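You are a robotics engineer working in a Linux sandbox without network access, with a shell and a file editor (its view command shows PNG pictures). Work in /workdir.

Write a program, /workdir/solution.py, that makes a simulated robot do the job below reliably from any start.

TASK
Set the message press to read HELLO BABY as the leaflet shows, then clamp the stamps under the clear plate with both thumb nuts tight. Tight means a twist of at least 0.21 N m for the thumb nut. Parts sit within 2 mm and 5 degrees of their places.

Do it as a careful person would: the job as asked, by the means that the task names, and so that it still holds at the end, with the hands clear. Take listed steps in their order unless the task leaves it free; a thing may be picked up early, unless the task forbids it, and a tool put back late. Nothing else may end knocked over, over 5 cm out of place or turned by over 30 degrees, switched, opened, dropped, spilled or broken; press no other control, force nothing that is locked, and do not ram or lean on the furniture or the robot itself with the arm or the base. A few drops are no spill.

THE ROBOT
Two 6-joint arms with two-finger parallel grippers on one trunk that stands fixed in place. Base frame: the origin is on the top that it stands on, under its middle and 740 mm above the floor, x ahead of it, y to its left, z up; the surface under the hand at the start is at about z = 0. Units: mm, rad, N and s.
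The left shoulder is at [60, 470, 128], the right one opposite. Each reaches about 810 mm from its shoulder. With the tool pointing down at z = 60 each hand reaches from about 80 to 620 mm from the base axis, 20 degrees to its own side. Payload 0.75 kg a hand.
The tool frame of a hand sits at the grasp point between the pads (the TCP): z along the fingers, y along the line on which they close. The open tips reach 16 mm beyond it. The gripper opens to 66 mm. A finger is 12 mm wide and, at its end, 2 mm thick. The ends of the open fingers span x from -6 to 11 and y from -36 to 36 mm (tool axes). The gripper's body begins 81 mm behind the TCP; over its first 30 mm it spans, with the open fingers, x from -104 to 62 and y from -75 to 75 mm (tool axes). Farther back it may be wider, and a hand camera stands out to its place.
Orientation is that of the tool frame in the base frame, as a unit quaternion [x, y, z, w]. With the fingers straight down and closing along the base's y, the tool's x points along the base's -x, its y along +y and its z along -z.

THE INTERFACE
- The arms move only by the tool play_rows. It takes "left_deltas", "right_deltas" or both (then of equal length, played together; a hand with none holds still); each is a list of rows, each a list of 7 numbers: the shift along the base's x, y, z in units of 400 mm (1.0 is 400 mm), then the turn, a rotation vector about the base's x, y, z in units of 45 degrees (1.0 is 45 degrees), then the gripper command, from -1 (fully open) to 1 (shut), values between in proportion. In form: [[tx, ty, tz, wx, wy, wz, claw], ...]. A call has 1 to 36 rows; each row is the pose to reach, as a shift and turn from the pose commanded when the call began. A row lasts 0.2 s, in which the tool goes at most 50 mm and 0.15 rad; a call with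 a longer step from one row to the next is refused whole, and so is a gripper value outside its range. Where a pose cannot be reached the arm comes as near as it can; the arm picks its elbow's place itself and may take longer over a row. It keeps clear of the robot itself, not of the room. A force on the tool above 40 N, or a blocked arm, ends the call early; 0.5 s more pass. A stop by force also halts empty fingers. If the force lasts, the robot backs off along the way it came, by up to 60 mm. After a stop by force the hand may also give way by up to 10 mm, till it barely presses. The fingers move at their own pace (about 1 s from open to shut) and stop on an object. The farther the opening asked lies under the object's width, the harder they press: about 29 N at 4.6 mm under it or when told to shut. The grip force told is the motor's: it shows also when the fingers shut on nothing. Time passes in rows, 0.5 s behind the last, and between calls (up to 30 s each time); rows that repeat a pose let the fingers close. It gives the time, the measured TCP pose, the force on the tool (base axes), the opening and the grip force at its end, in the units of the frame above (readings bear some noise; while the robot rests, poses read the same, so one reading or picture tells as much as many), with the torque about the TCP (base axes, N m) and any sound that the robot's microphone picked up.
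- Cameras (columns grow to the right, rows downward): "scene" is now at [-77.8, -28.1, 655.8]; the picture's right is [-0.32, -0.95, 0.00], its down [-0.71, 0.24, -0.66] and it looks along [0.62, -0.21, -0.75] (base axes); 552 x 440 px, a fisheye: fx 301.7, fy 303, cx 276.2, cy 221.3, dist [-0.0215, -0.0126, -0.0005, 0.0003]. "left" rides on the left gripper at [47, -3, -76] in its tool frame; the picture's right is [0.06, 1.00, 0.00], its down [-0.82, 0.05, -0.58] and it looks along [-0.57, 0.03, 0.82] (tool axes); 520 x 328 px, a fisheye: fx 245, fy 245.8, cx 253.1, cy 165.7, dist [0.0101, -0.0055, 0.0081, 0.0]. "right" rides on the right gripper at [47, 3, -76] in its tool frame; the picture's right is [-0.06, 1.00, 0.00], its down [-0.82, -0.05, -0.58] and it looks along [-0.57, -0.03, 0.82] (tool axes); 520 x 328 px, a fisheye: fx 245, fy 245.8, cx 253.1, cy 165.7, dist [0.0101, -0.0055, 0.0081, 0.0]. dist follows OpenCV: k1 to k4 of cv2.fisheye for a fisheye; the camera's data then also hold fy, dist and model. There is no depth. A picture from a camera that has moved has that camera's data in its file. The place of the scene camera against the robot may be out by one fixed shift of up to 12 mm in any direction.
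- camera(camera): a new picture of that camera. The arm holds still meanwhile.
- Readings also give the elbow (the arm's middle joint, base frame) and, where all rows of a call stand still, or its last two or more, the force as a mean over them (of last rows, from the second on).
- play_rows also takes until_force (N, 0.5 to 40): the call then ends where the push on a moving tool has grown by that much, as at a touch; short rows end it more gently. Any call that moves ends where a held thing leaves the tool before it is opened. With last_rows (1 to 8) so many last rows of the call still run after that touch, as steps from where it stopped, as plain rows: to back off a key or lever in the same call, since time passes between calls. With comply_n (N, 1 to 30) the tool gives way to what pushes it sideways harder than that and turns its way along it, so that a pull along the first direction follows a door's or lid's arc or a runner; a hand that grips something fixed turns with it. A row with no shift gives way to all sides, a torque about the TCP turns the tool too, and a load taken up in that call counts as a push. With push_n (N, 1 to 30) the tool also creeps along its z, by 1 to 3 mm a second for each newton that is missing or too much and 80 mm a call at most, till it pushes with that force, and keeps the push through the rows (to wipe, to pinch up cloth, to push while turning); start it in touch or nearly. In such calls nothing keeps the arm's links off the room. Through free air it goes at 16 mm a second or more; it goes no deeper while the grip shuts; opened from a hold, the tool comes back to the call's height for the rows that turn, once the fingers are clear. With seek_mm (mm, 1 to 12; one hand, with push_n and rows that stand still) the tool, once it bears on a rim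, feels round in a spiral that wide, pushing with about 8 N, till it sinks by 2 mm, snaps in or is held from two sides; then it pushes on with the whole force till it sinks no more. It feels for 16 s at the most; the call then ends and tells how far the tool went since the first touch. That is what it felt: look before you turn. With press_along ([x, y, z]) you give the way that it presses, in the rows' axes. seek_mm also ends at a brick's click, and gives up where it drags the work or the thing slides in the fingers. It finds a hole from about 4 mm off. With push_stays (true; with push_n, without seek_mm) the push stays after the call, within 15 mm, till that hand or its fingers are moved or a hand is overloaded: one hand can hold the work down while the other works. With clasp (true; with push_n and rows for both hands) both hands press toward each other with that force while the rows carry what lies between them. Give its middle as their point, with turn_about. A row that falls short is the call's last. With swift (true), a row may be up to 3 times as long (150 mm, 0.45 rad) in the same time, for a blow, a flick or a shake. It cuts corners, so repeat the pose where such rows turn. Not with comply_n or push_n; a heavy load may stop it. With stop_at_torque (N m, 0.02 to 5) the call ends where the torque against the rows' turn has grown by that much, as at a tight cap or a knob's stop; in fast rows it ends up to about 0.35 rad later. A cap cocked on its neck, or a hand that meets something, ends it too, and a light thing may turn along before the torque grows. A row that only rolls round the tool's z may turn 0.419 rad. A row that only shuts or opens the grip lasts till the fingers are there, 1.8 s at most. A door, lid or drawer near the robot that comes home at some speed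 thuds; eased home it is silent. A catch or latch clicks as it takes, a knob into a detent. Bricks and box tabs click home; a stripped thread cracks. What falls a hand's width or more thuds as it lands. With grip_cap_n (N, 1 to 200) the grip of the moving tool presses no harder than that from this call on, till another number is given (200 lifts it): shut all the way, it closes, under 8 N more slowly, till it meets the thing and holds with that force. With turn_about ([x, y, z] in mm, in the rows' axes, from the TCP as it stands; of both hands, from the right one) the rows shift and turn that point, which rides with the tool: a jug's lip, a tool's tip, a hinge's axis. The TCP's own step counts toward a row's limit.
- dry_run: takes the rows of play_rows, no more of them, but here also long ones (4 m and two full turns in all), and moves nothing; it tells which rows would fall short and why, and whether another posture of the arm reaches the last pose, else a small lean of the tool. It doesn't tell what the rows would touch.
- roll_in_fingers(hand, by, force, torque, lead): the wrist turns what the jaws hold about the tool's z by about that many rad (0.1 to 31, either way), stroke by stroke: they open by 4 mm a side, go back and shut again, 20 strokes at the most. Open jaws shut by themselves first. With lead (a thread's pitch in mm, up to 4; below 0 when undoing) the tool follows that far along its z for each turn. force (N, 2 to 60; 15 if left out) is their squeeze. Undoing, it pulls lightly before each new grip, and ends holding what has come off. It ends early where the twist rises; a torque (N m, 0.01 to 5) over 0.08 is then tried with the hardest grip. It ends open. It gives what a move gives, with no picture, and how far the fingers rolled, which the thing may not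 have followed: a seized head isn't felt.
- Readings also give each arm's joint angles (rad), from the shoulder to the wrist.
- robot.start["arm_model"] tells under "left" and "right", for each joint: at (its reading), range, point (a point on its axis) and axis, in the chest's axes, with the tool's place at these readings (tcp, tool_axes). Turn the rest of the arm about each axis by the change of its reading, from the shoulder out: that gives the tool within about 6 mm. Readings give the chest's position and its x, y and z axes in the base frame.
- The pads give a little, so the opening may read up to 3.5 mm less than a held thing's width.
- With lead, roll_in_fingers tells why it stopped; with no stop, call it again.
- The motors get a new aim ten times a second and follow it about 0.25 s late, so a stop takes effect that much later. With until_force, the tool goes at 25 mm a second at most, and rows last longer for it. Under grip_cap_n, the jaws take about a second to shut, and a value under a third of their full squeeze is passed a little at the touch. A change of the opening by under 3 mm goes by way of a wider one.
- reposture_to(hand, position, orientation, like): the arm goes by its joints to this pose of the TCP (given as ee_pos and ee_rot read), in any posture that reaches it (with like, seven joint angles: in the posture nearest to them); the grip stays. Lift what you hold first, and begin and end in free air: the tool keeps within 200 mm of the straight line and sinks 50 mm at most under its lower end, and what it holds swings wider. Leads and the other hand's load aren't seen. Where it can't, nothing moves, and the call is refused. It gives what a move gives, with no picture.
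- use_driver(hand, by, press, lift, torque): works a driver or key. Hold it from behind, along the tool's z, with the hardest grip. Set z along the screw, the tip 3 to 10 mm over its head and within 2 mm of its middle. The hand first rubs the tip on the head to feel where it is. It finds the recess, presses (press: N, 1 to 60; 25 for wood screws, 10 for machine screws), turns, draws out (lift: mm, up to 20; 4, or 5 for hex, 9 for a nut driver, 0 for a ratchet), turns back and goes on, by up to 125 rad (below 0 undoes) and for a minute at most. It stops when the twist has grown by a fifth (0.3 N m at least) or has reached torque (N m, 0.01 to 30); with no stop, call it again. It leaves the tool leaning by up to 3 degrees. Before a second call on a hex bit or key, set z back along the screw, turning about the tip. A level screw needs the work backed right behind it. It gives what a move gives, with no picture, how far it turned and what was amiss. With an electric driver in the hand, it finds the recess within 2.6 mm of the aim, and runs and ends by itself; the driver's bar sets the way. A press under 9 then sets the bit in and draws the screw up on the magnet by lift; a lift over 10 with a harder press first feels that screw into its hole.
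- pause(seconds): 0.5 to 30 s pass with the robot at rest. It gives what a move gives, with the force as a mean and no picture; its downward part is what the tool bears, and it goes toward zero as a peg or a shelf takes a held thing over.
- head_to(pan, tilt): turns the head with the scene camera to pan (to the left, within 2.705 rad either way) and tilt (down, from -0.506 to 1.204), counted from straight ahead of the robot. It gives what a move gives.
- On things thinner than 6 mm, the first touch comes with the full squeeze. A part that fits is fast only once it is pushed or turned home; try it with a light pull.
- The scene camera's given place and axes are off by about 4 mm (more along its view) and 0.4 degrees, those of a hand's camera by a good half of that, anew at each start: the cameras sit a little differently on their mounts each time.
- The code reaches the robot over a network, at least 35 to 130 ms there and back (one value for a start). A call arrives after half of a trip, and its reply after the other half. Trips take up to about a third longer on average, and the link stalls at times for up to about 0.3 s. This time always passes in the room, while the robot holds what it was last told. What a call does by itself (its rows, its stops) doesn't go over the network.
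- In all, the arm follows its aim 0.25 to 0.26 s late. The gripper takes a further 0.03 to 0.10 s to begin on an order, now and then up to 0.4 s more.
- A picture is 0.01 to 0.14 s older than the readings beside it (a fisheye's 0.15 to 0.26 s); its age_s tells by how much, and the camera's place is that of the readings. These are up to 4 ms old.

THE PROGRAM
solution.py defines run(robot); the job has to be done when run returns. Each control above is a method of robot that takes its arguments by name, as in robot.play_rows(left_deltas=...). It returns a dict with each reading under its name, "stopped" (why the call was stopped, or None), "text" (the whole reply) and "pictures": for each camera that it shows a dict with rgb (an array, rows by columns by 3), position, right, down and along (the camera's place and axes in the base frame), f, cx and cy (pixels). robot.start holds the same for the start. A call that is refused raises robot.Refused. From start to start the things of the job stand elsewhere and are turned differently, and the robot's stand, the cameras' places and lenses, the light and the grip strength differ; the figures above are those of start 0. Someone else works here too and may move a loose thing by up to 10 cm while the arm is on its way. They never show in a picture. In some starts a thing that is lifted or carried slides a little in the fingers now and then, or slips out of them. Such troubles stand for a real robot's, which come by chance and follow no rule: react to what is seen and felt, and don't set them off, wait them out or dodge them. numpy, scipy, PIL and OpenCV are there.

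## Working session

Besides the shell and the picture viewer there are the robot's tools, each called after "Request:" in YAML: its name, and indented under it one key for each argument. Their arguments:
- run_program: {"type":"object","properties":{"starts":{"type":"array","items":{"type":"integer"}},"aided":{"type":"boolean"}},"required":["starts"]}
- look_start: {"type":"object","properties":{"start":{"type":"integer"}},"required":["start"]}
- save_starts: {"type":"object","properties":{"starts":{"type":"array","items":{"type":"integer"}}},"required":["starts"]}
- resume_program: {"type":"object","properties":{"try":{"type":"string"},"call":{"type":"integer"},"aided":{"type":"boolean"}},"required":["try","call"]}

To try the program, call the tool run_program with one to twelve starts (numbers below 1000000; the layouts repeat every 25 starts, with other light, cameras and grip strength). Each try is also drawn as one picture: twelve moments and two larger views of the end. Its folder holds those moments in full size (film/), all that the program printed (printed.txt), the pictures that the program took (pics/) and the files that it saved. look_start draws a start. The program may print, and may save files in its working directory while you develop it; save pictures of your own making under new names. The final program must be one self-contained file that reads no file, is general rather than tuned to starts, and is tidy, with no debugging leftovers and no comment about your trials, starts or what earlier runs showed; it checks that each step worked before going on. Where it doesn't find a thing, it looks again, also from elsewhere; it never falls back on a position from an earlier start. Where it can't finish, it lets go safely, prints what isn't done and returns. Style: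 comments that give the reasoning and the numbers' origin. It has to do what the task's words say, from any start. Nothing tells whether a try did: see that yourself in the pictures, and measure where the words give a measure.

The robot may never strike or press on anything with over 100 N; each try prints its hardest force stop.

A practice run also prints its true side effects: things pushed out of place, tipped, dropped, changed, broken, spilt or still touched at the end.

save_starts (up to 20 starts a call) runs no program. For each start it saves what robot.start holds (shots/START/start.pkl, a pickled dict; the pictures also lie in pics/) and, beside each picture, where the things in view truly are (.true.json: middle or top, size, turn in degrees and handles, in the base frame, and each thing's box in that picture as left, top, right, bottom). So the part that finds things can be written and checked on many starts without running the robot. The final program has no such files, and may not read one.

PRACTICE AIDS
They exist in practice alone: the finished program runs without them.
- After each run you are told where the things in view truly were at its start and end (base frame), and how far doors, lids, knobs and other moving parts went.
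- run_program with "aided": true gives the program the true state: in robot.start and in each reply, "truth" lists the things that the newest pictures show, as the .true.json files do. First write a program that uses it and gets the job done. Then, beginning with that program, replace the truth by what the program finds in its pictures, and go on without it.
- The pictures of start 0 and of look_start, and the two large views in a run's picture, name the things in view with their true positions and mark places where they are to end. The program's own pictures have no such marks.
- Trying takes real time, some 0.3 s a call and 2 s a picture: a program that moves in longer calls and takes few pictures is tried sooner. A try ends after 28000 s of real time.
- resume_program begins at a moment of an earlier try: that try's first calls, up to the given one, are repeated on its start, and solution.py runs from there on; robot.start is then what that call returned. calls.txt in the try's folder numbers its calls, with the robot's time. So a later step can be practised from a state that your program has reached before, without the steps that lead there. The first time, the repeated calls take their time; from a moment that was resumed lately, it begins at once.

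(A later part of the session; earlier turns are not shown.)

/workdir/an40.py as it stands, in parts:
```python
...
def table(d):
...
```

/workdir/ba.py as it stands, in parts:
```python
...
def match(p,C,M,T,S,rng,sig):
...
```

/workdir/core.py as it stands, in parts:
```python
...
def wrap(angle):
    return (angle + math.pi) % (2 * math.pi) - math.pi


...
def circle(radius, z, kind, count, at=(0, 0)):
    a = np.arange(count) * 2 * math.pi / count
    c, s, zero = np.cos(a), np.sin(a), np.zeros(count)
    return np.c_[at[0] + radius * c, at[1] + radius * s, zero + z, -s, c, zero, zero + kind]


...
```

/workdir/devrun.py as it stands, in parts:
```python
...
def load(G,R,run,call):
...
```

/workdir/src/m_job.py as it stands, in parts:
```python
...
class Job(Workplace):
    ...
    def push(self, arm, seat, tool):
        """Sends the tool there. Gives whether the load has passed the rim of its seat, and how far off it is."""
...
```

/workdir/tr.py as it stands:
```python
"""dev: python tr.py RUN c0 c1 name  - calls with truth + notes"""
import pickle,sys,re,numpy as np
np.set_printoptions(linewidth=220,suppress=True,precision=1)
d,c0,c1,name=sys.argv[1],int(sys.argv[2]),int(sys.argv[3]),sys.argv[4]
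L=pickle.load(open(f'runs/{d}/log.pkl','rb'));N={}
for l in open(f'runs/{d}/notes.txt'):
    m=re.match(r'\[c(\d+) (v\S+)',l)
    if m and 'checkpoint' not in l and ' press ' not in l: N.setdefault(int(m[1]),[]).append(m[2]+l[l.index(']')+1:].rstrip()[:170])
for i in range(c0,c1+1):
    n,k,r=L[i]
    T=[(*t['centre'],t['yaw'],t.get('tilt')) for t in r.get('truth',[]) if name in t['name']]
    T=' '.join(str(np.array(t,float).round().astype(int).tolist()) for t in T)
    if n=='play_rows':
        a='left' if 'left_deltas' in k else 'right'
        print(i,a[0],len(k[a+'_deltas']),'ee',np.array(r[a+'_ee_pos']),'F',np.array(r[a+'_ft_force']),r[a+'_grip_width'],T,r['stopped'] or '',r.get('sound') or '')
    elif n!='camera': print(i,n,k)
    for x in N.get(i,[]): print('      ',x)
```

```bash
cd /workdir; python tr.py 017_start45 194 214 "letter b" | cut -c1-190;  python tr.py 017_start47 181 194 "letter a" | cut -c1-190; python tr.py 017_start49 58 71 "letter h" | cut -c1-190; python tr.py 017_start42 78 86 "letter e" | cut -c1-190
```

```text
194 l 5 ee [266.1 -27.   71.7] F [ 0.9 -1.6 -4. ] 34.0 [272, 8, 22, -90, 0] [486, -36, 11, -159, 0]  
       v73 seated? stamp A A 0.98 0.82 [0.13 0.03 0.08 5.33 2.71 2.92]
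       v73 MOVE stamp B [483.88 -29.45   0.09] right 3.37 40.7 True [270.58 -37.17]
196 l 19 ee [298.8 467.4 228.9] F [-3.6 -0.6 -4.1] 65.9 [272, 8, 22, -90, 0] [486, -36, 11, -159, 0]  
197 r 17 ee [486.5 -38.2  78.6] F [-10.4 -11.9  -1.3] 40.9 [272, 8, 22, -90, 0] [486, -36, 11, -159, 0]  
198 r 4 ee [484.9 -37.7  55.1] F [2.7 1.5 1.6] 40.9 [272, 8, 22, -90, 0] [486, -36, 11, -159, 0]  
       v74   upright B B 0.96 0.92 0.93
       v74 measure stamp B [-0.09 -0.16 -0.17  2.22  5.78  2.17]
200 r 5 ee [485.9 -36.6  35.3] F [0.5 2.1 3.2] 40.9 [272, 8, 22, -90, 0] [486, -36, 11, -159, 0]  
       v74 TROUBLE the fingers met something above the stamp B
201 r 2 ee [485.9 -36.8  35. ] F [0.6 0.5 2.2] 40.9 [272, 8, 22, -90, 0] [486, -36, 11, -159, 0]  
202 r 5 ee [485.7 -38.   64.3] F [ 0.5  2.3 -4.6] 40.9 [272, 8, 22, -90, 0] [486, -36, 11, -159, 0]  
       v74 MOVE stamp B [483.69 -29.42   0.15] right 2.98 40.7 True [270.58 -37.17]
203 r 30 ee [479.8 -38.   81.3] F [11.2 11.2  0. ] 40.9 [272, 8, 22, -90, 0] [486, -36, 11, -159, 0]  
204 r 5 ee [478.2 -41.   53.7] F [2.1 3.2 1.8] 40.9 [272, 8, 22, -90, 0] [486, -36, 11, -159, 0]  
       v75   upright B B 0.97 0.89 0.64
       v75 measure stamp B [-0.57  0.14  0.38 -6.18  0.87  1.99]
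206 r 5 ee [480.  -39.   34.3] F [-2.  -1.6  2.2] 40.9 [272, 8, 22, -90, 0] [486, -36, 11, -159, 0]  
       v75 TROUBLE the fingers met something above the stamp B
207 r 2 ee [480.  -39.1  33.9] F [-1.5 -1.5  2.5] 40.9 [272, 8, 22, -90, 0] [486, -36, 11, -159, 0]  
208 r 5 ee [479.2 -40.8  64.1] F [ 1.   1.3 -3.6] 40.9 [272, 8, 22, -90, 0] [486, -36, 11, -159, 0]  
       v75 MOVE stamp B [483.61 -28.84   0.12] right 6.9 40.7 True [270.58 -37.17]
209 r 30 ee [482.3 -37.8  82.5] F [ 7.1  7.6 -1.4] 40.9 [272, 8, 22, -90, 0] [486, -36, 11, -159, 0]  
210 r 5 ee [482.2 -37.   63. ] F [-0.3 -1.3  3.2] 40.9 [272, 8, 22, -90, 0] [486, -36, 11, -159, 0]  
       v76   upright B B 0.97 0.9 0.8
       v76 measure stamp B [ 2.13 -0.49 -3.58  5.01 -7.69 -1.39]
212 r 3 ee [481.7 -39.3  56.5] F [0.6 0.5 3.1] 40.9 [272, 8, 22, -90, 0] [486, -36, 11, -159, 0]  
       v77   upright B B 0.97 0.88 0.74
       v77 measure stamp B [ 0.31  0.03 -2.44 -1.67 -3.65 -6.56]
214 r 5 ee [481.6 -40.5  29.5] F [1.3 0.7 2.3] 40.9 [272, 8, 22, -90, 0] [486, -36, 11, -159, 0]  
       v68 seated? stamp B B 0.97 0.82 [-0.09 -0.15 -0.04 -1.74  4.85 17.69]
       v68 MOVE stamp A [475.04  10.46   0.1 ] right 4.26 40.7 True [279.   -15.27]
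182 l 19 ee [287.7 474.3 230.1] F [-2.  -1.  -5.1] 66.0 [468, 9, 11, 79, 0]  
183 r 20 ee [465.8   2.8  81.5] F [-11.  -11.3  -2.1] 41.1 [468, 9, 11, 79, 0]  
184 r 5 ee [465.4   4.6  54.5] F [13.6 14.4  0. ] 41.1 [468, 9, 11, 79, 0]  
       v69   upright A A 0.96 0.85 0.55
       v69 measure stamp A [  1.45  -1.08   1.25 -11.7  -12.17   6.95]
186 r 5 ee [463.4   2.9  24.1] F [7.  8.5 1.4] 41.1 [468, 9, 11, 79, 0]  
187 r 2 ee [462.9   3.   24.1] F [2.9 2.6 0.4] 24.7 [466, 9, 11, 79, 0]  
       v69 gripped stamp A 24.7 -7.86
188 r 5 ee [465.5   3.9  61.4] F [-1.7 -2.3 -3.7] 24.7 [468, 10, 48, 79, 1]  
       v70   load 0.6 0.83 [  0.07  -0.03   6.65 106.84  -0.8  -13.82] 24.7
190 r 33 ee [269.   -4.9  83.9] F [-3.1 -7.1 -1.3] 24.7 [272, -19, 74, -90, 6]  
191 r 5 ee [268.7  -3.7  50.7] F [0.4 2.9 2. ] 24.7 [272, -18, 41, -89, 6]  
       v71   load 0.76 0.76 [ 0.09  0.18 -0.42  4.08 -2.54 -2.63] 24.7
       v71 TROUBLE the stamp A lies too deep in the fingers
193 r 2 ee [268.8  -3.8  50.5] F [0.9 2.3 2.1] 24.7 [272, -18, 40, -89, 6]  
194 r 8 ee [170.1  11.3  84.1] F [ 2.  14.7 -0.2] 24.7 [174, -3, 74, -90, 6]  
58 head_to {'pan': 0.0, 'tilt': 1.2}
       v24 stock [('stamp', [-102.0, -110.0], 0.024), ('stamp', [-98.0, 110.0], 0.023), ('stamp', [-96.0, 136.0], 0.024), ('stamp', [-94.0, -86.0], 0.024), ('stamp', [512.0, -562.0
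       v24 MOVE stamp H [441.98  42.11   0.04] left 2.02 40.7 True [313.99 125.5 ]
60 l 19 ee [444.7  40.5  80.1] F [-10.2  12.6  -2.8] 40.9 [445, 41, 11, -87, 0]  
61 l 5 ee [442.7  39.3  48. ] F [ 5.5 -6.2  1. ] 40.9 [445, 41, 11, -87, 0]  
       v25   upright H H 0.97 0.86 0.36
       v25 measure stamp H [ 0.85  1.64  1.49 -2.54 -0.99 15.26]
63 l 5 ee [442.3  43.3  21.7] F [  7.6 -10.   -1. ] 40.9 [445, 41, 11, -87, 0]  
64 l 2 ee [442.4  43.7  19.7] F [ 3.9 -3.8 -0.3] 24.9 [443, 40, 11, -86, 0]  
       v25 gripped stamp H 24.9 -8.66
65 l 5 ee [444.   42.5  52.3] F [ 1.2 -1.6 -3.1] 24.9 [445, 39, 43, -86, 0]  
       v26   load 0.63 0.88 [ 0.26 -2.42  8.42 -0.29 -8.03  7.01] 24.9
67 l 31 ee [316.7 112.6  84.4] F [ 6.  -8.5 -2.1] 24.9 [318, 121, 76, 90, 1]  
68 l 5 ee [314.5 112.4  52. ] F [0.8 0.8 3.2] 24.9 [316, 121, 43, 90, 0]  
       v27   load 0.94 0.94 [-0.28 -0.1   0.2  -9.51  1.19 -0.84] 24.9
       v27 TROUBLE the stamp H lies too deep in the fingers
70 l 2 ee [314.4 112.5  51.7] F [1.5 0.  3.4] 24.9 [315, 121, 43, 90, 0]  
71 l 31 ee [421.3  78.9  83. ] F [-8.2  8.3  0.1] 24.9 [422, 76, 74, -90, 0]  
78 r 5 ee [267.4  67.1  71.5] F [ -5.1 -11.7  -2.1] 33.7 [431, 22, 11, -30, 0]  
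       v31 seated? stamp H H 0.99 0.81 [ 0.1  -0.16  0.12 -7.6   0.97  2.8 ]
       v31 MOVE stamp E [434.31  28.86   0.08] left 2.22 40.7 True [270.26  52.57]
80 r 20 ee [ 288.1 -474.3  229.9] F [-1.7  1.6 -3.2] 65.9 [431, 22, 11, -30, 0]  
81 l 34 ee [424.7  13.3  81.8] F [-10.6  14.2  -2.3] 40.9 [431, 22, 11, -30, 0]  
82 l 5 ee [423.8  15.8  40.9] F [ 10.3 -13.7   0.1] 40.9 [431, 22, 11, -30, 0]  
       v32   upright E E 0.97 0.84 0.71
       v32 measure stamp E [  0.27  -0.15   0.98  -0.23 -12.49  11.52]
84 l 5 ee [424.9  11.   39.9] F [ 4.2 -6.1  2.3] 40.9 [431, 22, 11, -30, 0]  
       v32 TROUBLE the fingers met something above the stamp E
85 l 2 ee [424.7  11.1  39.5] F [ 4.9 -6.3  1.5] 40.9 [431, 22, 11, -30, 0]  
86 l 5 ee [424.7  11.   78.9] F [-2.7  4.4 -3.2] 40.9 [431, 22, 11, -30, 0]  
       v32 MOVE stamp E [434.57  29.03   0.14] left 1.91 40.7 True [270.26  52.57]
```

```bash
cd /workdir; cat > an45.py <<'E'
"""joint torques from the force reading vs lead of the command"""
from an40 import *
import an40
def table2(d):
    L=pickle.load(open(d+'/log.pkl','rb'));T=table(d)
    for e in T:
        r=L[e['call']][2];e['M']=np.array(r[e['arm']+'_moment']);e['tau']=e['J'].T@np.r_[e['F']/1000,e['M']];e['d']=wrap(e['q']-e['Q'][-1])*1e3
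    return T
T=[]
for d in sorted(glob.glob('runs/01[67]*')): T+=table2(d)
pickle.dump(T,open('cmd.pkl','wb'))
G=collections.defaultdict(list)
for e in T: G[e['run'],e['arm']].append(e)
for k,E in G.items():
    if len(E)<80 or not k[0].startswith('017'): continue
    d=np.array([e['d'] for e in E]);tau=np.array([e['tau'] for e in E]);Ld=np.array([e['loads'] for e in E]);out=[];K=[];B=[]
    for j in range(6):
        X=np.c_[np.ones(len(d)),tau[:,j],Ld[:,[[],[0,1],[1],[2],[3],[]][j]]];w=np.ones(len(d))
        for _ in range(5):
            b=np.linalg.lstsq(X*w[:,None],d[:,j]*w,rcond=None)[0];res=d[:,j]-X@b;w=1/np.sqrt(1+(res/3)**2)
        out.append(res.std());K.append(b[1]);B+=list(b[2:])
    print(k,len(E),'res',np.array(out),'mrad/Nm',np.array(K),'sag',np.array(B))
E
python an45.py
```

```text
('017_start28', 'left') 209 res [3.91 7.04 5.18 4.1  4.82 5.24] mrad/Nm [11.15  4.95  3.81  0.89  0.44 45.57] sag [ 8.16  0.58  8.22 11.76  6.89]
('017_start28', 'right') 158 res [3.87 7.8  5.42 2.89 6.1  4.47] mrad/Nm [10.22  1.7   2.98  5.91  1.3  60.59] sag [ 7.11  7.23 39.73 48.21 21.6 ]
('017_start32', 'right') 320 res [3.76 6.85 5.11 3.13 7.01 4.12] mrad/Nm [10.73  4.7   3.65  4.83  1.52 48.94] sag [  6.69   0.05  24.66 -14.55   4.99]
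('017_start35', 'left') 85 res [5.13 7.09 3.85 4.34 3.99 6.06] mrad/Nm [ 8.51  6.63  4.07  0.02 -0.01 57.41] sag [15.54 -8.19  6.85 -1.68 10.83]
('017_start35', 'right') 499 res [3.54 6.32 4.18 2.9  6.36 4.16] mrad/Nm [10.45  4.81  3.33  5.26  4.03 53.63] sag [14.01 -4.32 18.14  8.16 -2.74]
('017_start38', 'left') 151 res [ 3.81 10.37  6.83  3.78  5.83  4.99] mrad/Nm [ 8.05  0.76  3.76  4.75 -0.74 50.47] sag [ 0.   22.99 32.42 34.4  12.  ]
('017_start38', 'right') 165 res [3.46 7.73 5.24 3.32 5.06 4.27] mrad/Nm [ 6.88  3.11  3.51  1.61 -0.45 55.55] sag [ 2.79 19.25 32.96 87.42 11.43]
('017_start41', 'right') 148 res [4.1  7.62 4.73 3.22 7.78 4.81] mrad/Nm [10.38  3.73  3.34  5.77  0.65 51.13] sag [ 13.43  -8.65  43.23 -34.67  16.92]
('017_start42', 'left') 218 res [3.79 7.63 5.15 2.31 5.49 3.75] mrad/Nm [12.18  4.89  4.03  0.68 -0.34 37.37] sag [14.9  -0.33 30.7  18.49  3.45]
('017_start42', 'right') 164 res [4.04 7.9  5.88 4.14 7.23 5.18] mrad/Nm [10.67  2.96  3.23 -0.37  1.17 47.34] sag [ 7.12 13.8  49.49  4.07 11.75]
('017_start43', 'left') 153 res [3.92 8.55 5.21 2.6  5.35 4.48] mrad/Nm [ 9.78  4.09  3.55  4.42 -1.22 46.66] sag [ 3.43  1.61 52.41 91.3  -5.43]
('017_start43', 'right') 171 res [4.33 8.72 5.89 2.7  6.57 3.61] mrad/Nm [ 9.16  1.33  3.41  4.64 -0.21 42.45] sag [  4.5   18.53  23.93 -43.64  15.74]
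('017_start45', 'left') 182 res [3.21 9.55 8.4  2.49 5.98 3.38] mrad/Nm [ 7.33  2.65  2.77  4.01  0.41 44.68] sag [  2.53  19.11  68.95 -23.39   9.08]
('017_start45', 'right') 142 res [3.95 7.54 6.05 3.13 5.32 4.78] mrad/Nm [ 7.17  5.74  3.14  4.07  0.61 59.62] sag [ 6.55  8.68 40.4  24.89  4.88]
('017_start46', 'left') 288 res [4.07 6.13 4.11 2.7  5.93 4.73] mrad/Nm [11.74  5.07  3.53  5.35  0.99 50.87] sag [ 7.34 28.75 20.81  1.44 -5.54]
('017_start47', 'left') 137 res [3.4  7.63 5.91 2.85 5.31 4.45] mrad/Nm [ 7.81  3.66  3.85  0.72  0.55 60.06] sag [  7.81   7.62  32.65 -13.25   4.2 ]
('017_start47', 'right') 165 res [4.45 8.35 5.59 2.74 4.43 4.42] mrad/Nm [10.98  4.05  2.37 -1.29  0.13 52.06] sag [ 5.23  8.32 58.09  0.35  7.84]
('017_start48', 'left') 136 res [3.64 8.56 5.12 2.56 4.84 3.62] mrad/Nm [10.26  0.83  3.25  5.69 -0.45 43.19] sag [ 0.07 24.05 26.42 34.51  1.05]
('017_start48', 'right') 191 res [4.32 8.4  6.88 3.52 5.98 4.73] mrad/Nm [10.63  5.38  2.96 -0.65  1.96 47.96] sag [  8.69   9.5   40.99 -79.57  14.09]
('017_start49', 'left') 196 res [3.51 6.75 4.75 2.93 5.46 3.53] mrad/Nm [10.56  5.73  3.43  8.24  2.55 53.18] sag [ 6.67  1.81 31.95  7.55 24.65]
('017_start49', 'right') 139 res [3.99 9.68 5.15 2.14 5.34 4.19] mrad/Nm [10.02  1.66  2.41  0.54  0.39 47.51] sag [ 3.56 15.01 23.52  1.88  8.25]
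```

```bash
cd /workdir; cat > an46.py <<'E'
import pickle,sys,numpy as np
np.set_printoptions(linewidth=220,suppress=True,precision=1,formatter={'float':lambda x:'%6.1f'%x})
T=pickle.load(open('cmd.pkl','rb'))
run,arm,c0,c1=sys.argv[1],sys.argv[2],int(sys.argv[3]),int(sys.argv[4])
for e in T:
    if e['run']==run and e['arm']==arm and c0<=e['call']<=c1:
        u,f,tw,h=e['loads'];sag=np.array([0,15*u+7.5*f,11*f,8*tw,10*h,0])
        print(e['call'],'%2d'%len(e['Q']),'z %5.1f'%e['z'],'d',(e['d']-sag)[[0,1,2,4]],'tau',e['tau'][[0,1,2,4]]*[1,1,1,10],'moved',((e['Q'][-1]-e['Q'][0])*1e3)[[0,1,2,4]],'q',np.round(e['q'][[1,2]],2).tolist())
E
python an46.py 017_start46 right 110 170; echo; python an46.py 017_start42 left 81 95; echo;  python an46.py 017_start49 left 60 70; echo; python an46.py 017_start45 right 197 215
```

```text
112 14 z  79.3 d [ -14.3   -3.7    7.9   -3.3] tau [  -0.1    0.5    2.2   11.8] moved [1085.0  273.1  271.2 -405.3] q [-0.14, 2.28]
113  6 z  56.4 d [  -8.2   -1.8   -7.3   -1.3] tau [  -0.2   -0.8   -0.8    1.0] moved [   0.9   44.7   57.8  -94.0] q [-0.1, 2.32]
115  6 z  30.5 d [  -0.0   -6.2   -4.3   -2.5] tau [   0.0   -0.5   -0.6    1.0] moved [ -13.2   62.0   41.7 -103.8] q [-0.04, 2.37]
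116  3 z  29.4 d [  -0.0   -1.2   -4.3   -2.4] tau [   0.3   -0.7   -0.4    1.2] moved [   0.0    0.0    0.0    0.0] q [-0.03, 2.37]
117  6 z  58.6 d [  -2.0   11.8    7.9   -2.6] tau [   0.2    1.1    1.0   -1.8] moved [  -0.0  -85.4  -55.0  107.0] q [-0.11, 2.32]
119 28 z  91.1 d [  -1.2  -10.2   13.0   -4.9] tau [   0.1    1.8    4.0   33.4] moved [ 136.1  941.0 -1580.3  293.7] q [0.83, 0.75]
120  6 z  52.6 d [   3.7   -8.3    5.3   -4.0] tau [   0.5    1.2    3.2   25.8] moved [ -10.9    6.1  117.8 -112.8] q [0.83, 0.86]
122  5 z  43.6 d [  -5.5   10.4   -6.3   -1.5] tau [  -0.4   -2.3   -4.0  -27.2] moved [   9.3  -21.6   53.7  -70.7] q [0.83, 0.9]
124  4 z  43.5 d [  -5.5  -11.6   -5.2   -2.9] tau [  -0.6   -5.0   -4.6  -19.6] moved [   0.0   20.0    5.9   -7.7] q [0.83, 0.91]
126  5 z  54.3 d [  -3.5   17.2   13.6   -8.7] tau [   0.1    2.8    1.7    2.2] moved [   0.0  -30.8  -56.9   58.0] q [0.83, 0.87]
128  5 z  43.7 d [  -5.8   19.2  -11.6    4.5] tau [  -0.9   -0.9   -3.7  -30.3] moved [   2.3  -16.8   93.3  -75.3] q [0.81, 0.94]
130  4 z  43.7 d [  -5.8  -13.6    1.2   -8.7] tau [  -0.6   -5.0   -4.7  -19.9] moved [   0.0   21.8    6.2   -7.9] q [0.8, 0.96]
132  5 z  57.4 d [  -3.8   19.8   11.5   -3.8] tau [  -0.7    2.3    1.3    0.9] moved [   0.0  -33.4  -55.3   58.2] q [0.8, 0.91]
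134  5 z  46.9 d [  -3.8  -14.6    1.4   -7.0] tau [  -0.3   -1.7   -1.3   -3.8] moved [  -0.0   34.5   46.2  -55.0] q [0.8, 0.95]
136  4 z  43.4 d [  -3.8  -14.9    3.2  -10.6] tau [  -0.0   -1.8   -1.5   -5.5] moved [  -0.0    2.2    5.2   -7.5] q [0.8, 0.96]
138  5 z  56.7 d [  -1.9   17.8   14.6   -5.9] tau [  -0.5    3.0    1.6    0.9] moved [   0.0  -34.8  -54.5   57.5] q [0.8, 0.91]
140  5 z  46.9 d [  -3.8   -8.8   -4.5   -4.4] tau [   0.2   -2.0   -1.4   -3.6] moved [  -0.1   30.7   50.1  -49.7] q [0.8, 0.94]
142  4 z  43.2 d [  -1.8  -11.1    1.4   -7.0] tau [  -0.3   -1.9   -1.6   -6.1] moved [  -0.0    2.3    5.2   -7.4] q [0.8, 0.96]
144  5 z  57.5 d [  -1.8   16.4   19.5   -8.7] tau [  -0.3    2.4    1.3    0.9] moved [   0.0  -34.5  -55.2   57.8] q [0.8, 0.92]
146  5 z  47.2 d [   6.1  -15.4    4.0  -11.1] tau [   0.5   -1.2   -1.0   -3.7] moved [  -9.9   34.8   45.6  -46.7] q [0.8, 0.95]
148  4 z  44.5 d [   4.1  -15.6    5.7  -10.6] tau [  -0.1   -0.9   -0.7   -1.6] moved [  -0.0    2.2    5.3   -7.5] q [0.8, 0.96]
150  5 z  57.9 d [   6.1   16.3   18.3  -11.0] tau [   0.4    3.2    1.8    2.1] moved [   0.0  -34.0  -56.7   58.5] q [0.8, 0.91]
152  5 z  47.1 d [   5.4  -13.7    0.7   -5.1] tau [   0.2   -2.1   -1.6   -5.1] moved [  -1.3   34.0   47.6  -43.0] q [0.8, 0.94]
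154  4 z  44.2 d [   5.4  -14.9    2.4   -6.6] tau [   0.2   -1.7   -1.3   -3.3] moved [  -0.0    2.2    5.3   -7.5] q [0.81, 0.95]
156  5 z  57.1 d [   5.3   17.8   19.3   -9.5] tau [   0.5    2.5    1.3    0.2] moved [   0.0  -33.8  -56.9   59.1] q [0.8, 0.91]
158  5 z  45.0 d [  -3.1  -10.5    1.1   -6.9] tau [  -0.5   -1.4   -1.6   -7.7] moved [   8.4   31.4   52.3  -53.7] q [0.81, 0.94]
160  4 z  43.3 d [  -3.0  -12.8    1.9   -7.6] tau [  -0.2   -2.2   -1.6   -4.3] moved [  -0.0    2.2    5.2   -7.4] q [0.81, 0.95]
162  5 z  58.5 d [  -3.1   16.1   15.0   -7.6] tau [  -0.3    2.5    1.4    0.9] moved [   0.0  -33.9  -57.2   59.2] q [0.8, 0.9]
164  5 z  46.2 d [   5.3  -11.7   -3.2   -1.6] tau [   0.1   -1.4   -1.2   -3.9] moved [  -8.4   37.8   43.3  -43.0] q [0.81, 0.93]
166  4 z  42.9 d [   5.3   -9.9   -7.5   -1.2] tau [   0.5   -1.6   -1.2   -3.6] moved [  -0.0    2.2    5.3   -7.5] q [0.82, 0.93]
168  5 z  56.4 d [   5.3   18.9   14.1   -5.8] tau [  -0.2    2.2    1.2    0.1] moved [   0.0  -33.8  -56.6   58.8] q [0.81, 0.9]
169  3 z  56.8 d [   5.3   18.9   14.1   -5.8] tau [  -0.1    2.2    1.3    1.1] moved [   0.0    0.0    0.0    0.0] q [0.81, 0.9]
170  9 z  92.2 d [   4.2   13.5    6.9  -13.2] tau [   0.4   -0.2   -2.2  -20.5] moved [-197.9  -69.0   28.1   70.4] q [0.74, 0.92]

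81 35 z  81.8 d [  -3.3  -11.8    8.4   -2.9] tau [  -0.4    2.1    3.8   34.5] moved [ 905.8 1329.7 -1405.9   56.6] q [0.92, 0.58]
82  6 z  40.9 d [   6.6    5.6   15.1  -15.4] tau [   0.3   -1.5   -3.7  -33.3] moved [ -11.9  -11.5  119.3  -99.3] q [0.93, 0.71]
84  6 z  39.9 d [  -0.6   -2.7   -4.7   -3.2] tau [   0.4   -1.9   -2.2  -13.9] moved [  16.2   -0.7   38.8  -54.5] q [0.92, 0.73]
85  3 z  39.5 d [  -0.6   -2.7   -2.7   -3.2] tau [   0.1   -1.5   -2.2  -15.2] moved [   0.0    0.0    0.0    0.0] q [0.92, 0.73]
86  6 z  78.9 d [  -0.6    5.2   14.1   -4.7] tau [  -0.4    2.0    1.9    9.8] moved [  -0.0  -16.8 -130.9  120.4] q [0.91, 0.62]
87 31 z  84.1 d [   5.6  -19.1   24.3  -12.9] tau [  -0.3   -0.6    0.4   10.2] moved [ -15.1  107.9 -190.1  118.3] q [1.0, 0.44]
88  6 z  49.5 d [  -4.9   18.8   -6.2    2.5] tau [   0.2   -2.3   -4.3  -40.2] moved [  12.5  -47.0  163.4 -120.2] q [0.99, 0.57]
90  6 z  27.1 d [   4.0    4.4    0.6   -4.5] tau [   0.5   -1.6   -3.3  -28.4] moved [ -14.9   -8.4  112.2 -110.3] q [0.96, 0.69]
91  3 z  27.7 d [   4.0    3.4    0.6    4.6] tau [   0.2    0.2    0.5    5.0] moved [   0.0    0.0    0.0    0.0] q [0.96, 0.69]
92  6 z  60.7 d [   4.0    7.5   18.0   -7.3] tau [   0.6    1.9    1.7    8.1] moved [   0.0  -18.0  -99.5   91.8] q [0.95, 0.61]
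94 15 z  91.7 d [  -5.1   16.6   -7.8   -1.2] tau [  -0.2   -0.1   -2.8  -20.0] moved [ 254.1 -517.1  842.3 -318.2] q [0.44, 1.42]
95  6 z  62.9 d [  -3.1   -9.5   -4.0   -3.1] tau [  -0.1   -0.9   -0.7   -2.1] moved [   1.0   45.2   66.5  -99.2] q [0.45, 1.49]

60 20 z  80.1 d [  -6.1  -15.9   13.1   -5.5] tau [  -0.4    2.3    3.7   31.5] moved [ 861.3 1323.5 -1393.6   56.7] q [0.91, 0.61]
61  6 z  48.0 d [   2.5   -4.8    1.0   -6.5] tau [   0.1   -1.1   -2.0  -15.6] moved [ -10.6   -7.1  113.1 -100.0] q [0.92, 0.71]
63  6 z  21.7 d [   4.5    1.4   10.1  -12.6] tau [   0.7   -0.7   -2.7  -24.4] moved [  -2.9   -6.1   80.0  -81.9] q [0.92, 0.8]
64  3 z  19.7 d [   4.5   -0.6   17.1  -15.6] tau [  -0.1   -0.5   -1.3  -11.3] moved [   0.0    0.0    0.0    0.0] q [0.91, 0.81]
65  6 z  52.3 d [   4.4   15.2   16.7  -10.2] tau [   0.2    1.5    0.4   -5.2] moved [   0.0  -27.8  -81.8   83.6] q [0.9, 0.72]
67 32 z  84.4 d [  -7.9   16.6   -7.0    0.6] tau [  -0.0    0.5   -2.5  -20.2] moved [ 123.3 -552.3  888.5 -312.7] q [0.34, 1.59]
68  6 z  52.0 d [  -2.7   -9.1   -6.8    1.9] tau [  -0.4   -1.3   -0.7    1.0] moved [   1.9   56.6   70.2 -118.5] q [0.38, 1.66]
70  3 z  51.7 d [  -2.7   -9.1   -4.8    1.9] tau [  -0.5   -1.5   -1.1   -1.0] moved [   0.0    0.0    0.0    0.0] q [0.38, 1.66]

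197 18 z  78.6 d [  -4.6   -6.8    4.1    0.5] tau [  -0.5    1.5    3.5   30.7] moved [ 830.7 1297.2 -1274.5 -217.4] q [0.87, 0.71]
198  5 z  55.1 d [  -3.1   -8.7    6.5   -9.3] tau [  -0.5   -1.1   -1.1   -5.3] moved [   3.5    1.9   74.6  -70.2] q [0.87, 0.78]
200  6 z  35.3 d [   4.3  -10.3   -2.8   -1.9] tau [   0.7   -2.0   -1.4   -4.0] moved [ -11.4   10.5   61.4  -77.4] q [0.88, 0.84]
201  3 z  35.0 d [   4.3  -10.3   -2.8   -1.9] tau [  -0.1   -1.3   -0.8   -1.3] moved [   0.0    0.0    0.0    0.0] q [0.88, 0.84]
202  6 z  64.3 d [   4.3   20.1    8.9   -1.5] tau [   0.7    2.6    1.1   -2.8] moved [  -0.0  -39.4  -93.8  102.7] q [0.87, 0.75]
203 31 z  81.3 d [  -4.8   14.9   -2.6   -6.3] tau [  -0.2   -0.7   -3.1  -30.3] moved [  16.1  -19.6   -2.5   44.9] q [0.85, 0.74]
204  6 z  53.7 d [   4.0   -6.1    3.1   -7.0] tau [   0.5   -1.3   -1.4   -7.3] moved [  -9.8   11.2  107.4 -103.4] q [0.84, 0.85]
206  6 z  34.3 d [   4.6  -12.5    0.3   -5.2] tau [   0.3   -1.1   -0.1    4.0] moved [  -0.6   25.4   34.9  -59.8] q [0.86, 0.88]
207  3 z  33.9 d [   4.6  -12.5    0.3   -5.2] tau [   0.1   -1.3   -0.3    3.2] moved [   0.0    0.0    0.0    0.0] q [0.86, 0.88]
208  6 z  64.1 d [   2.6   10.4   26.3  -14.2] tau [   0.0    1.9    0.7   -3.1] moved [  -0.0  -43.8  -87.2  100.1] q [0.83, 0.82]
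209 31 z  82.5 d [  -4.2   18.9   -3.6    2.7] tau [   0.2    0.4   -1.9  -17.7] moved [  41.8 -155.1  285.2 -299.5] q [0.69, 1.08]
210  6 z  63.0 d [  -4.4   -6.6  -11.4    6.4] tau [  -0.4   -1.8   -0.8    1.0] moved [   1.2   28.5   76.0  -97.8] q [0.69, 1.15]
212  4 z  56.5 d [  -5.3   -5.9  -11.0    4.9] tau [  -0.0   -1.8   -1.2   -2.4] moved [   0.9    1.4   20.6  -16.4] q [0.69, 1.17]
214  6 z  29.5 d [  -5.1  -11.0    0.4   -7.8] tau [  -0.2   -1.4   -1.1   -3.2] moved [   1.8   35.0   26.8  -53.2] q [0.72, 1.21]
215  3 z  28.7 d [  -5.1   -9.0    0.4   -5.8] tau [   0.0   -1.2    0.2    4.9] moved [   0.0    0.0    0.0    0.0] q [0.72, 1.21]
```

```bash
cd /workdir; cat > an47.py <<'E'
import pickle,sys,numpy as np,collections
np.set_printoptions(linewidth=220,suppress=True,precision=2)
T=pickle.load(open('cmd.pkl','rb'))
for e in T:
    if (e['run'],e['arm'])==('017_start42','left') and 81<=e['call']<=92: print(e['call'],e['F'],e['M'],'F part',e['J'].T@np.r_[e['F']/1000,0,0,0],'M part',e['J'].T@np.r_[0,0,0,e['M']])
E
python an47.py
```

```text
81 [-10.6  14.2  -2.3] [-0.13 -0.01  0.06] F part [-0.33  2.16  3.9  -0.04  3.56  0.  ] M part [-0.06 -0.11 -0.11  0.07 -0.11  0.07]
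82 [ 10.3 -13.7   0.1] [0.11 0.   0.03] F part [ 0.3  -1.56 -3.79  0.03 -3.42  0.  ] M part [-0.03  0.09  0.09 -0.07  0.09  0.02]
84 [ 4.2 -6.1  2.3] [ 0.06  0.12 -0.07] F part [ 0.29 -2.   -2.36  0.03 -1.5   0.  ] M part [ 0.07  0.12  0.12  0.05  0.12 -0.07]
85 [ 4.9 -6.3  1.5] [ 0.06  0.07 -0.08] F part [ 0.05 -1.58 -2.24 -0.05 -1.61  0.  ] M part [ 0.08  0.09  0.09  0.01  0.08 -0.08]
86 [-2.7  4.4 -3.2] [-0.1  -0.01  0.07] F part [-0.36  2.13  1.95 -0.06  1.07  0.  ] M part [-0.07 -0.09 -0.09  0.05 -0.08  0.08]
87 [-2.9  4.6  1.3] [ 0.   -0.06 -0.08] F part [-0.38 -0.53  0.45 -0.13  1.07  0.  ] M part [ 0.08 -0.04 -0.04 -0.04 -0.04 -0.08]
88 [ 12.8 -16.2   1.3] [ 0.14  0.01 -0.06] F part [ 0.09 -2.39 -4.41 -0.06 -4.13  0.  ] M part [ 0.06  0.12  0.12 -0.08  0.11 -0.07]
90 [  8.4 -12.    0.4] [0.09 0.02 0.05] F part [ 0.59 -1.71 -3.39  0.13 -2.92  0.  ] M part [-0.05  0.08  0.08 -0.04  0.09  0.04]
91 [-1.6  1.3  0.1] [ 0.13 -0.01  0.07] F part [0.25 0.14 0.42 0.09 0.4  0.  ] M part [-0.07  0.1   0.1  -0.08  0.1   0.06]
92 [-3.5  2.8 -2.9] [-0.09 -0.03 -0.04] F part [0.57 2.01 1.75 0.24 0.9  0.  ] M part [ 0.04 -0.09 -0.09  0.03 -0.09 -0.03]
```

```bash
cd /workdir; cat plot.py | head -20; cat > an48.py <<'E'
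import pickle,sys,numpy as np,collections,cv2
T=pickle.load(open('cmd.pkl','rb'))
G=collections.defaultdict(list)
for e in T: G[e['run'],e['arm']].append(e)
P=[]
for k,E in G.items():
    pts=[]
    for e in E:
        Q=e['Q'];u,f,tw,h=e['loads'];sag=np.array([0,15*u+7.5*f,11*f,8*tw,10*h,0])
        if len(Q)<5 or e['F'][2]>4.5 or np.abs(Q[-1]-Q[0])[:5].max()<0.03 or abs(Q[-1,5]-Q[0,5])>0.3 and len(Q)<14 and np.abs(Q[-1]-Q[0])[:5].max()<0.03: continue
        last=Q[-1]-Q[-4];way=np.sign(last)*(np.abs(last)>0.003)
        pts.append(np.r_[e['d']-sag,way,e['q'],e['loads'],len(Q)])
    if len(pts)<30: continue
    pts=np.array(pts);mid=(pts[:,14]>1.1)&(pts[:,14]<1.8)
    for j in range(6):
        a,b=pts[mid&(pts[:,6+j]>0),j],pts[mid&(pts[:,6+j]<0),j]
        if len(a)>2 and len(b)>2: pts[:,j]-=(np.median(a)+np.median(b))/2
        else: pts[:,j]=np.nan
    P.append(pts)
P=np.vstack(P);print(len(P));ims=[]
for j,name in((0,'waist'),(1,'shoulder'),(2,'elbow'),(4,'wrist')):
    im=np.full((420,620,3),255,np.uint8)
    for y in range(-30,31,10): cv2.line(im,(0,210-y*6),(620,210-y*6),(200,200,200),1);cv2.putText(im,str(y),(2,208-y*6),0,.4,(0,0,0),1)
    for x in np.arange(.5,2.6,.5): cv2.putText(im,str(x),(int(x*240)-10,415),0,.4,(0,0,0),1)
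    for p in P:
        if p[6+j] and np.isfinite(p[j]): cv2.circle(im,(int(p[14]*240),int(210-p[j]*6)),1,(0,0,220) if p[6+j]>0 else (200,80,0),-1)
    cv2.putText(im,name+' (red: way +) vs elbow angle',(40,14),0,.5,(0,0,0),1);ims.append(im)
cv2.imwrite('v/a.png',np.vstack([np.hstack(ims[:2]),np.hstack(ims[2:])]))
E
python an48.py
```

```text
import cv2,numpy as np
def plot(panels,out='v/a.png',W=1300,H=260):
    ims=[]
    for p in panels:
        im=np.full((H,W,3),255,np.uint8);lo=min(np.min(y) for y in p);hi=max(np.max(y) for y in p)+1e-9;n=max(len(y) for y in p)
        Y=lambda v:int(H-12-(v-lo)/(hi-lo)*(H-24));X=lambda i:int(45+i*(W-55)/max(n-1,1))
        st=10**np.floor(np.log10((hi-lo)/3));st*=1 if (hi-lo)/st<9 else 2 if (hi-lo)/st<18 else 5
        for v in np.arange(np.ceil(lo/st)*st,hi,st): cv2.line(im,(45,Y(v)),(W,Y(v)),(220,220,220));cv2.putText(im,'%.3g'%v,(0,Y(v)+4),0,.4,0)
        for i in range(0,n,10): cv2.putText(im,str(i),(X(i)-5,H-1),0,.35,0)
        for y,c in zip(p,((255,0,0),(0,0,255),(0,150,0),(0,0,0),(200,0,200),(0,180,180))):
            P=np.array([(X(i),Y(v)) for i,v in enumerate(y)]);cv2.polylines(im,[P],False,c,1,cv2.LINE_AA)
            for q in P: cv2.circle(im,tuple(map(int,q)),2,c,-1)
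        ims.append(im)
    cv2.imwrite(out,np.vstack(ims))
4108
```

View /workdir/v/a.png

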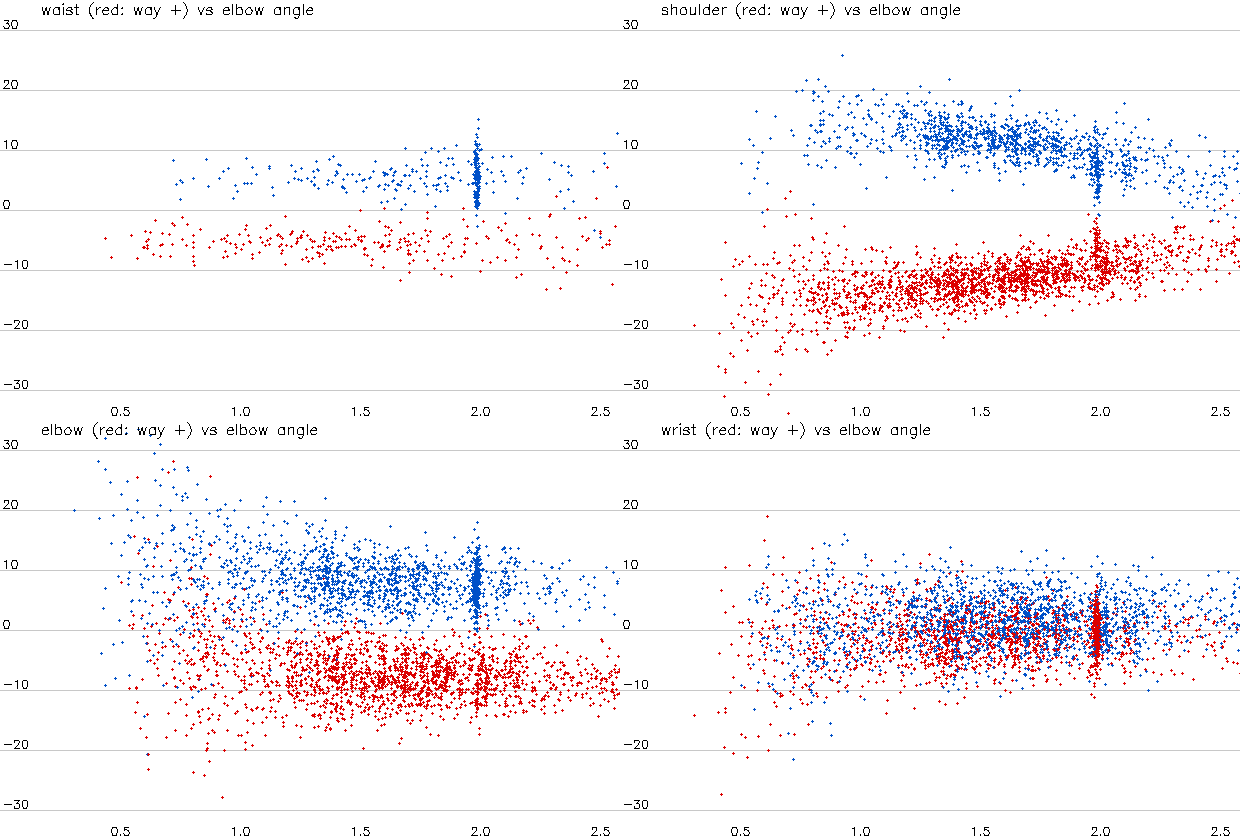

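```bash
cd /workdir; cat >> an48.py <<'E'
np.set_printoptions(linewidth=220,suppress=True,precision=2)
for j in(0,1,2,4):
    S=P[(P[:,6+j]!=0)&np.isfinite(P[:,j])];w=S[:,6+j];X=np.c_[np.ones(len(S)),S[:,18],S[:,19],-w,-w*S[:,18],-w*S[:,19]];y=S[:,j];k=np.ones(len(S))
    for _ in range(6):
        b=np.linalg.lstsq(X*k[:,None],y*k,rcond=None)[0];r=y-X@b;k=1/np.sqrt(1+(r/4)**2)
    print(j,b,r.std(),np.percentile(S[:,18],[5,50,95]),np.percentile(S[:,19],[5,50,95]))
E
python an48.py; cat > an49.py <<'E'
import pickle,glob,re,numpy as np
np.set_printoptions(linewidth=220,suppress=True,precision=1)
free=[];push=[]
for d in sorted(glob.glob('runs/017*')):
    L=pickle.load(open(d+'/log.pkl','rb'));k=0
    F=lambda c:L[c][2][('left' if 'left_deltas' in L[c][1] else 'right')+'_ft_force'][2]
    for l in open(d+'/notes.txt'):
        m=re.match(r'\[c(\d+) \S+ \S+\] +(\S+)(.*)',l);c=int(m[1])
        if m[2]=='MOVE': cur=m[3].split()[0]
        if m[2] in('gripped','regrip'): free.append((F(c-1),m[2]=='regrip'))
        if m[2]=='attempt': k=0;free.append((F(c-1),2)) if m[3].split()[0]=='0' else 0
        if m[2]=='insert':
            v=np.array(re.findall(r'-?\d+\.?\d*',m[3]),float);push.append((('stamp','nut','plate').index(cur),k,v[2],F(c-1),v[6],np.hypot(*v[:2])));k+=1
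free=np.array(free);push=np.array(push)
for k in range(3): print(k,np.percentile(free[free[:,1]==k,0],[0,5,50,95,99,100]))
for kind,entry in enumerate((5.1,4.4,15.5)):
    S=push[push[:,0]==kind];out=S[:,2]>entry-2.1
    for k in range(3):
        for name,s in(('out',out),('in',~out)):
            X=S[s&(S[:,1]==k)]
            if len(X): print(kind,k,name,len(X),'F',np.percentile(X[:,3],[0,10,50,90,100]),'z',np.percentile(X[:,2],[0,10,50,90,100]),'lat',np.percentile(X[:,5],[10,50,90]))
E
python an49.py
```

```text
4108
0 [ 2.3  -0.28 -2.37  7.75 -0.45 -2.16] 2.5992404470787585 [-0.23  0.4   0.84] [0.87 0.97 1.  ]
1 [ 3.63  0.57 -4.25  6.68  8.67  0.33] 2.975691034146856 [-0.18  0.53  0.87] [0.8  0.93 1.  ]
2 [-3.81  1.71  3.42  5.73 -0.32  2.35] 4.996904646453985 [-0.22  0.53  0.88] [0.81 0.94 1.  ]
4 [-0.01 -1.44  0.7   4.46  0.27 -3.36] 4.364305466582182 [-0.22  0.53  0.88] [0.81 0.94 1.  ]
0 [-1.   1.7  2.8  3.7  3.9  4. ]
1 [1.2 2.  2.8 3.7 4.  4.3]
2 [-4.3 -2.3  2.6  3.6  3.9  4. ]
0 0 out 48 F [-0.5  0.1  3.1  9.7 12.4] z [3.1 4.1 5.  8.2 9.8] lat [0.4 1.4 2.5]
0 0 in 93 F [0.3 1.7 2.6 3.6 8.2] z [-2.8 -0.   1.1  2.4  3. ] lat [0.2 0.6 1.2]
0 1 out 32 F [-1.1  2.6  7.4 11.9 14.7] z [3.1 4.3 4.8 5.5 6.3] lat [0.6 2.  3.3]
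0 1 in 109 F [-0.7  2.2  3.4  6.9  9.7] z [-2.9 -1.2 -0.1  1.4  3. ] lat [0.2 0.7 1.7]
0 2 out 1 F [1.9 1.9 1.9 1.9 1.9] z [4. 4. 4. 4. 4.] lat [2.4 2.4 2.4]
0 2 in 18 F [-0.4  1.8  4.3  8.  10. ] z [-1.5 -0.7  0.1  2.   2.6] lat [0.3 0.7 1.4]
1 0 out 7 F [ 0.4  1.3 11.5 12.6 13.7] z [3.6 4.1 4.7 4.9 4.9] lat [0.7 0.9 1.3]
1 0 in 22 F [-0.1  2.3  5.6  7.9  9.8] z [-0.6  0.1  0.5  1.9  2.1] lat [0.3 0.7 0.9]
1 1 out 5 F [11.9 12.3 14.3 16.2 16.4] z [4.3 4.5 4.8 5.  5. ] lat [1.1 1.5 1.9]
1 1 in 24 F [-0.3  4.2  7.   9.   9.8] z [-1.  -0.3  0.4  0.7  1.5] lat [0.5 0.8 0.9]
1 2 in 2 F [-0.6  0.4  4.2  8.   8.9] z [-1.  -0.9 -0.7 -0.5 -0.4] lat [0.4 0.5 0.7]
2 0 out 3 F [ 0.1  0.1  0.2  8.2 10.2] z [15.1 15.1 15.2 15.2 15.2] lat [0.6 0.8 1.5]
2 0 in 10 F [-0.8  0.1  1.6  2.6  2.9] z [ 5.9  6.7 11.2 12.  12.8] lat [0.2 0.6 0.9]
2 1 out 1 F [12.8 12.8 12.8 12.8 12.8] z [15.2 15.2 15.2 15.2 15.2] lat [1.8 1.8 1.8]
2 1 in 12 F [0.3 2.2 5.3 7.1 8.7] z [ 0.2  0.2  0.6  7.4 12.1] lat [0.4 0.6 0.9]
2 2 in 2 F [1.7 2.1 3.8 5.4 5.8] z [1.3 1.7 3.2 4.7 5.1] lat [0.3 0.4 0.5]
```

```bash
cd /workdir; ls; wc -l src/*.py; cat mk.sh final.sh build.sh; cat z_head.txt z_run.py
```

```text
__pycache__
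an1.py
an10.py
an11.py
an12.py
an13.py
an14.py
an14_.py
an15.py
an16.py
an17.py
an18.py
an19.py
an2.py
an20.py
an21.py
an22.py
an23.py
an24.py
an25.py
an26.py
an27.py
an28.py
an29.py
an3.py
an30.py
an31.py
an32.py
an33.py
an34.py
an35.py
an36.py
an37.py
an38.py
an39.py
an4.py
an40.py
an41.py
an42.py
an43.py
an44.py
an45.py
an46.py
an47.py
an48.py
an49.py
an5.py
an6.py
an7.py
an8.py
an9.py
ba.pkl
ba.py
ba2.pkl
ba2.py
ba3.py
build.sh
cmd.pkl
core.py
dev.py
devrun.py
dims.py
em.py
exp.py
exp2.py
final.sh
fing.py
kin0.py
let.pkl
let.py
lst.py
mk.sh
mont.py
pics
plot.py
runs
seat0.pkl
seat1.pkl
shots
solution.py
src
src_ctx4
src_ctx7
start0
sv.py
sv2.py
sweep.py
top.py
tplan.py
tr.py
v
vis0.py
vw.py
x_main.py
x_nut1.py
x_old10.py
x_old8.py
x_old9.py
z_head.txt
z_run.py
zoom.py
  137 src/a_geom.py
  190 src/b_view.py
  155 src/c_models.py
   58 src/d_kin.py
  194 src/e_arm.py
  131 src/f_survey.py
  122 src/g_routes.py
   96 src/h_calibrate.py
  164 src/i_find.py
  138 src/j_things.py
  102 src/k_plan.py
  172 src/l_place.py
  311 src/m_job.py
 1970 total
#!/bin/bash
# dev build: solution.py = dev header + src + a main
cd /workdir; ./build.sh
( echo "import sys; sys.path.insert(0,'/workdir'); import devrun"; cat core.py ${1:-x_main.py} ) > solution.py
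python -c "import ast;ast.parse(open('solution.py').read())"
#!/bin/bash
cd /workdir; ./build.sh
cat z_head.txt core.py z_run.py | grep -v '# DEV$' > solution.py
python -c "import ast;ast.parse(open('solution.py').read())"; grep -nE "note\(|checkpoint|devrun" solution.py; wc -l solution.py
#!/bin/bash
cat $(ls src/*.py | sort) > core.py
"""Sets the message press to HELLO BABY and clamps the stamps with the clear plate and both thumb nuts.

The scene camera gives a rough map of the table. Each arm then learns its own errors from pictures of the press,
and every grasp and every insertion is aimed by fitting outline models to a fresh picture of the hand's camera.
"""


def run(robot):
    job = Job(robot)
    try:
        job.work()
        print("The press reads HELLO BABY, and both nuts are tight.")
    except Exception as reason:
        print(f"Not done: {reason}. The steps after that one are not done either.")
    with contextlib.suppress(Unfinished):
        job.persist(job.leave, 3, "the hand is not parked")
```

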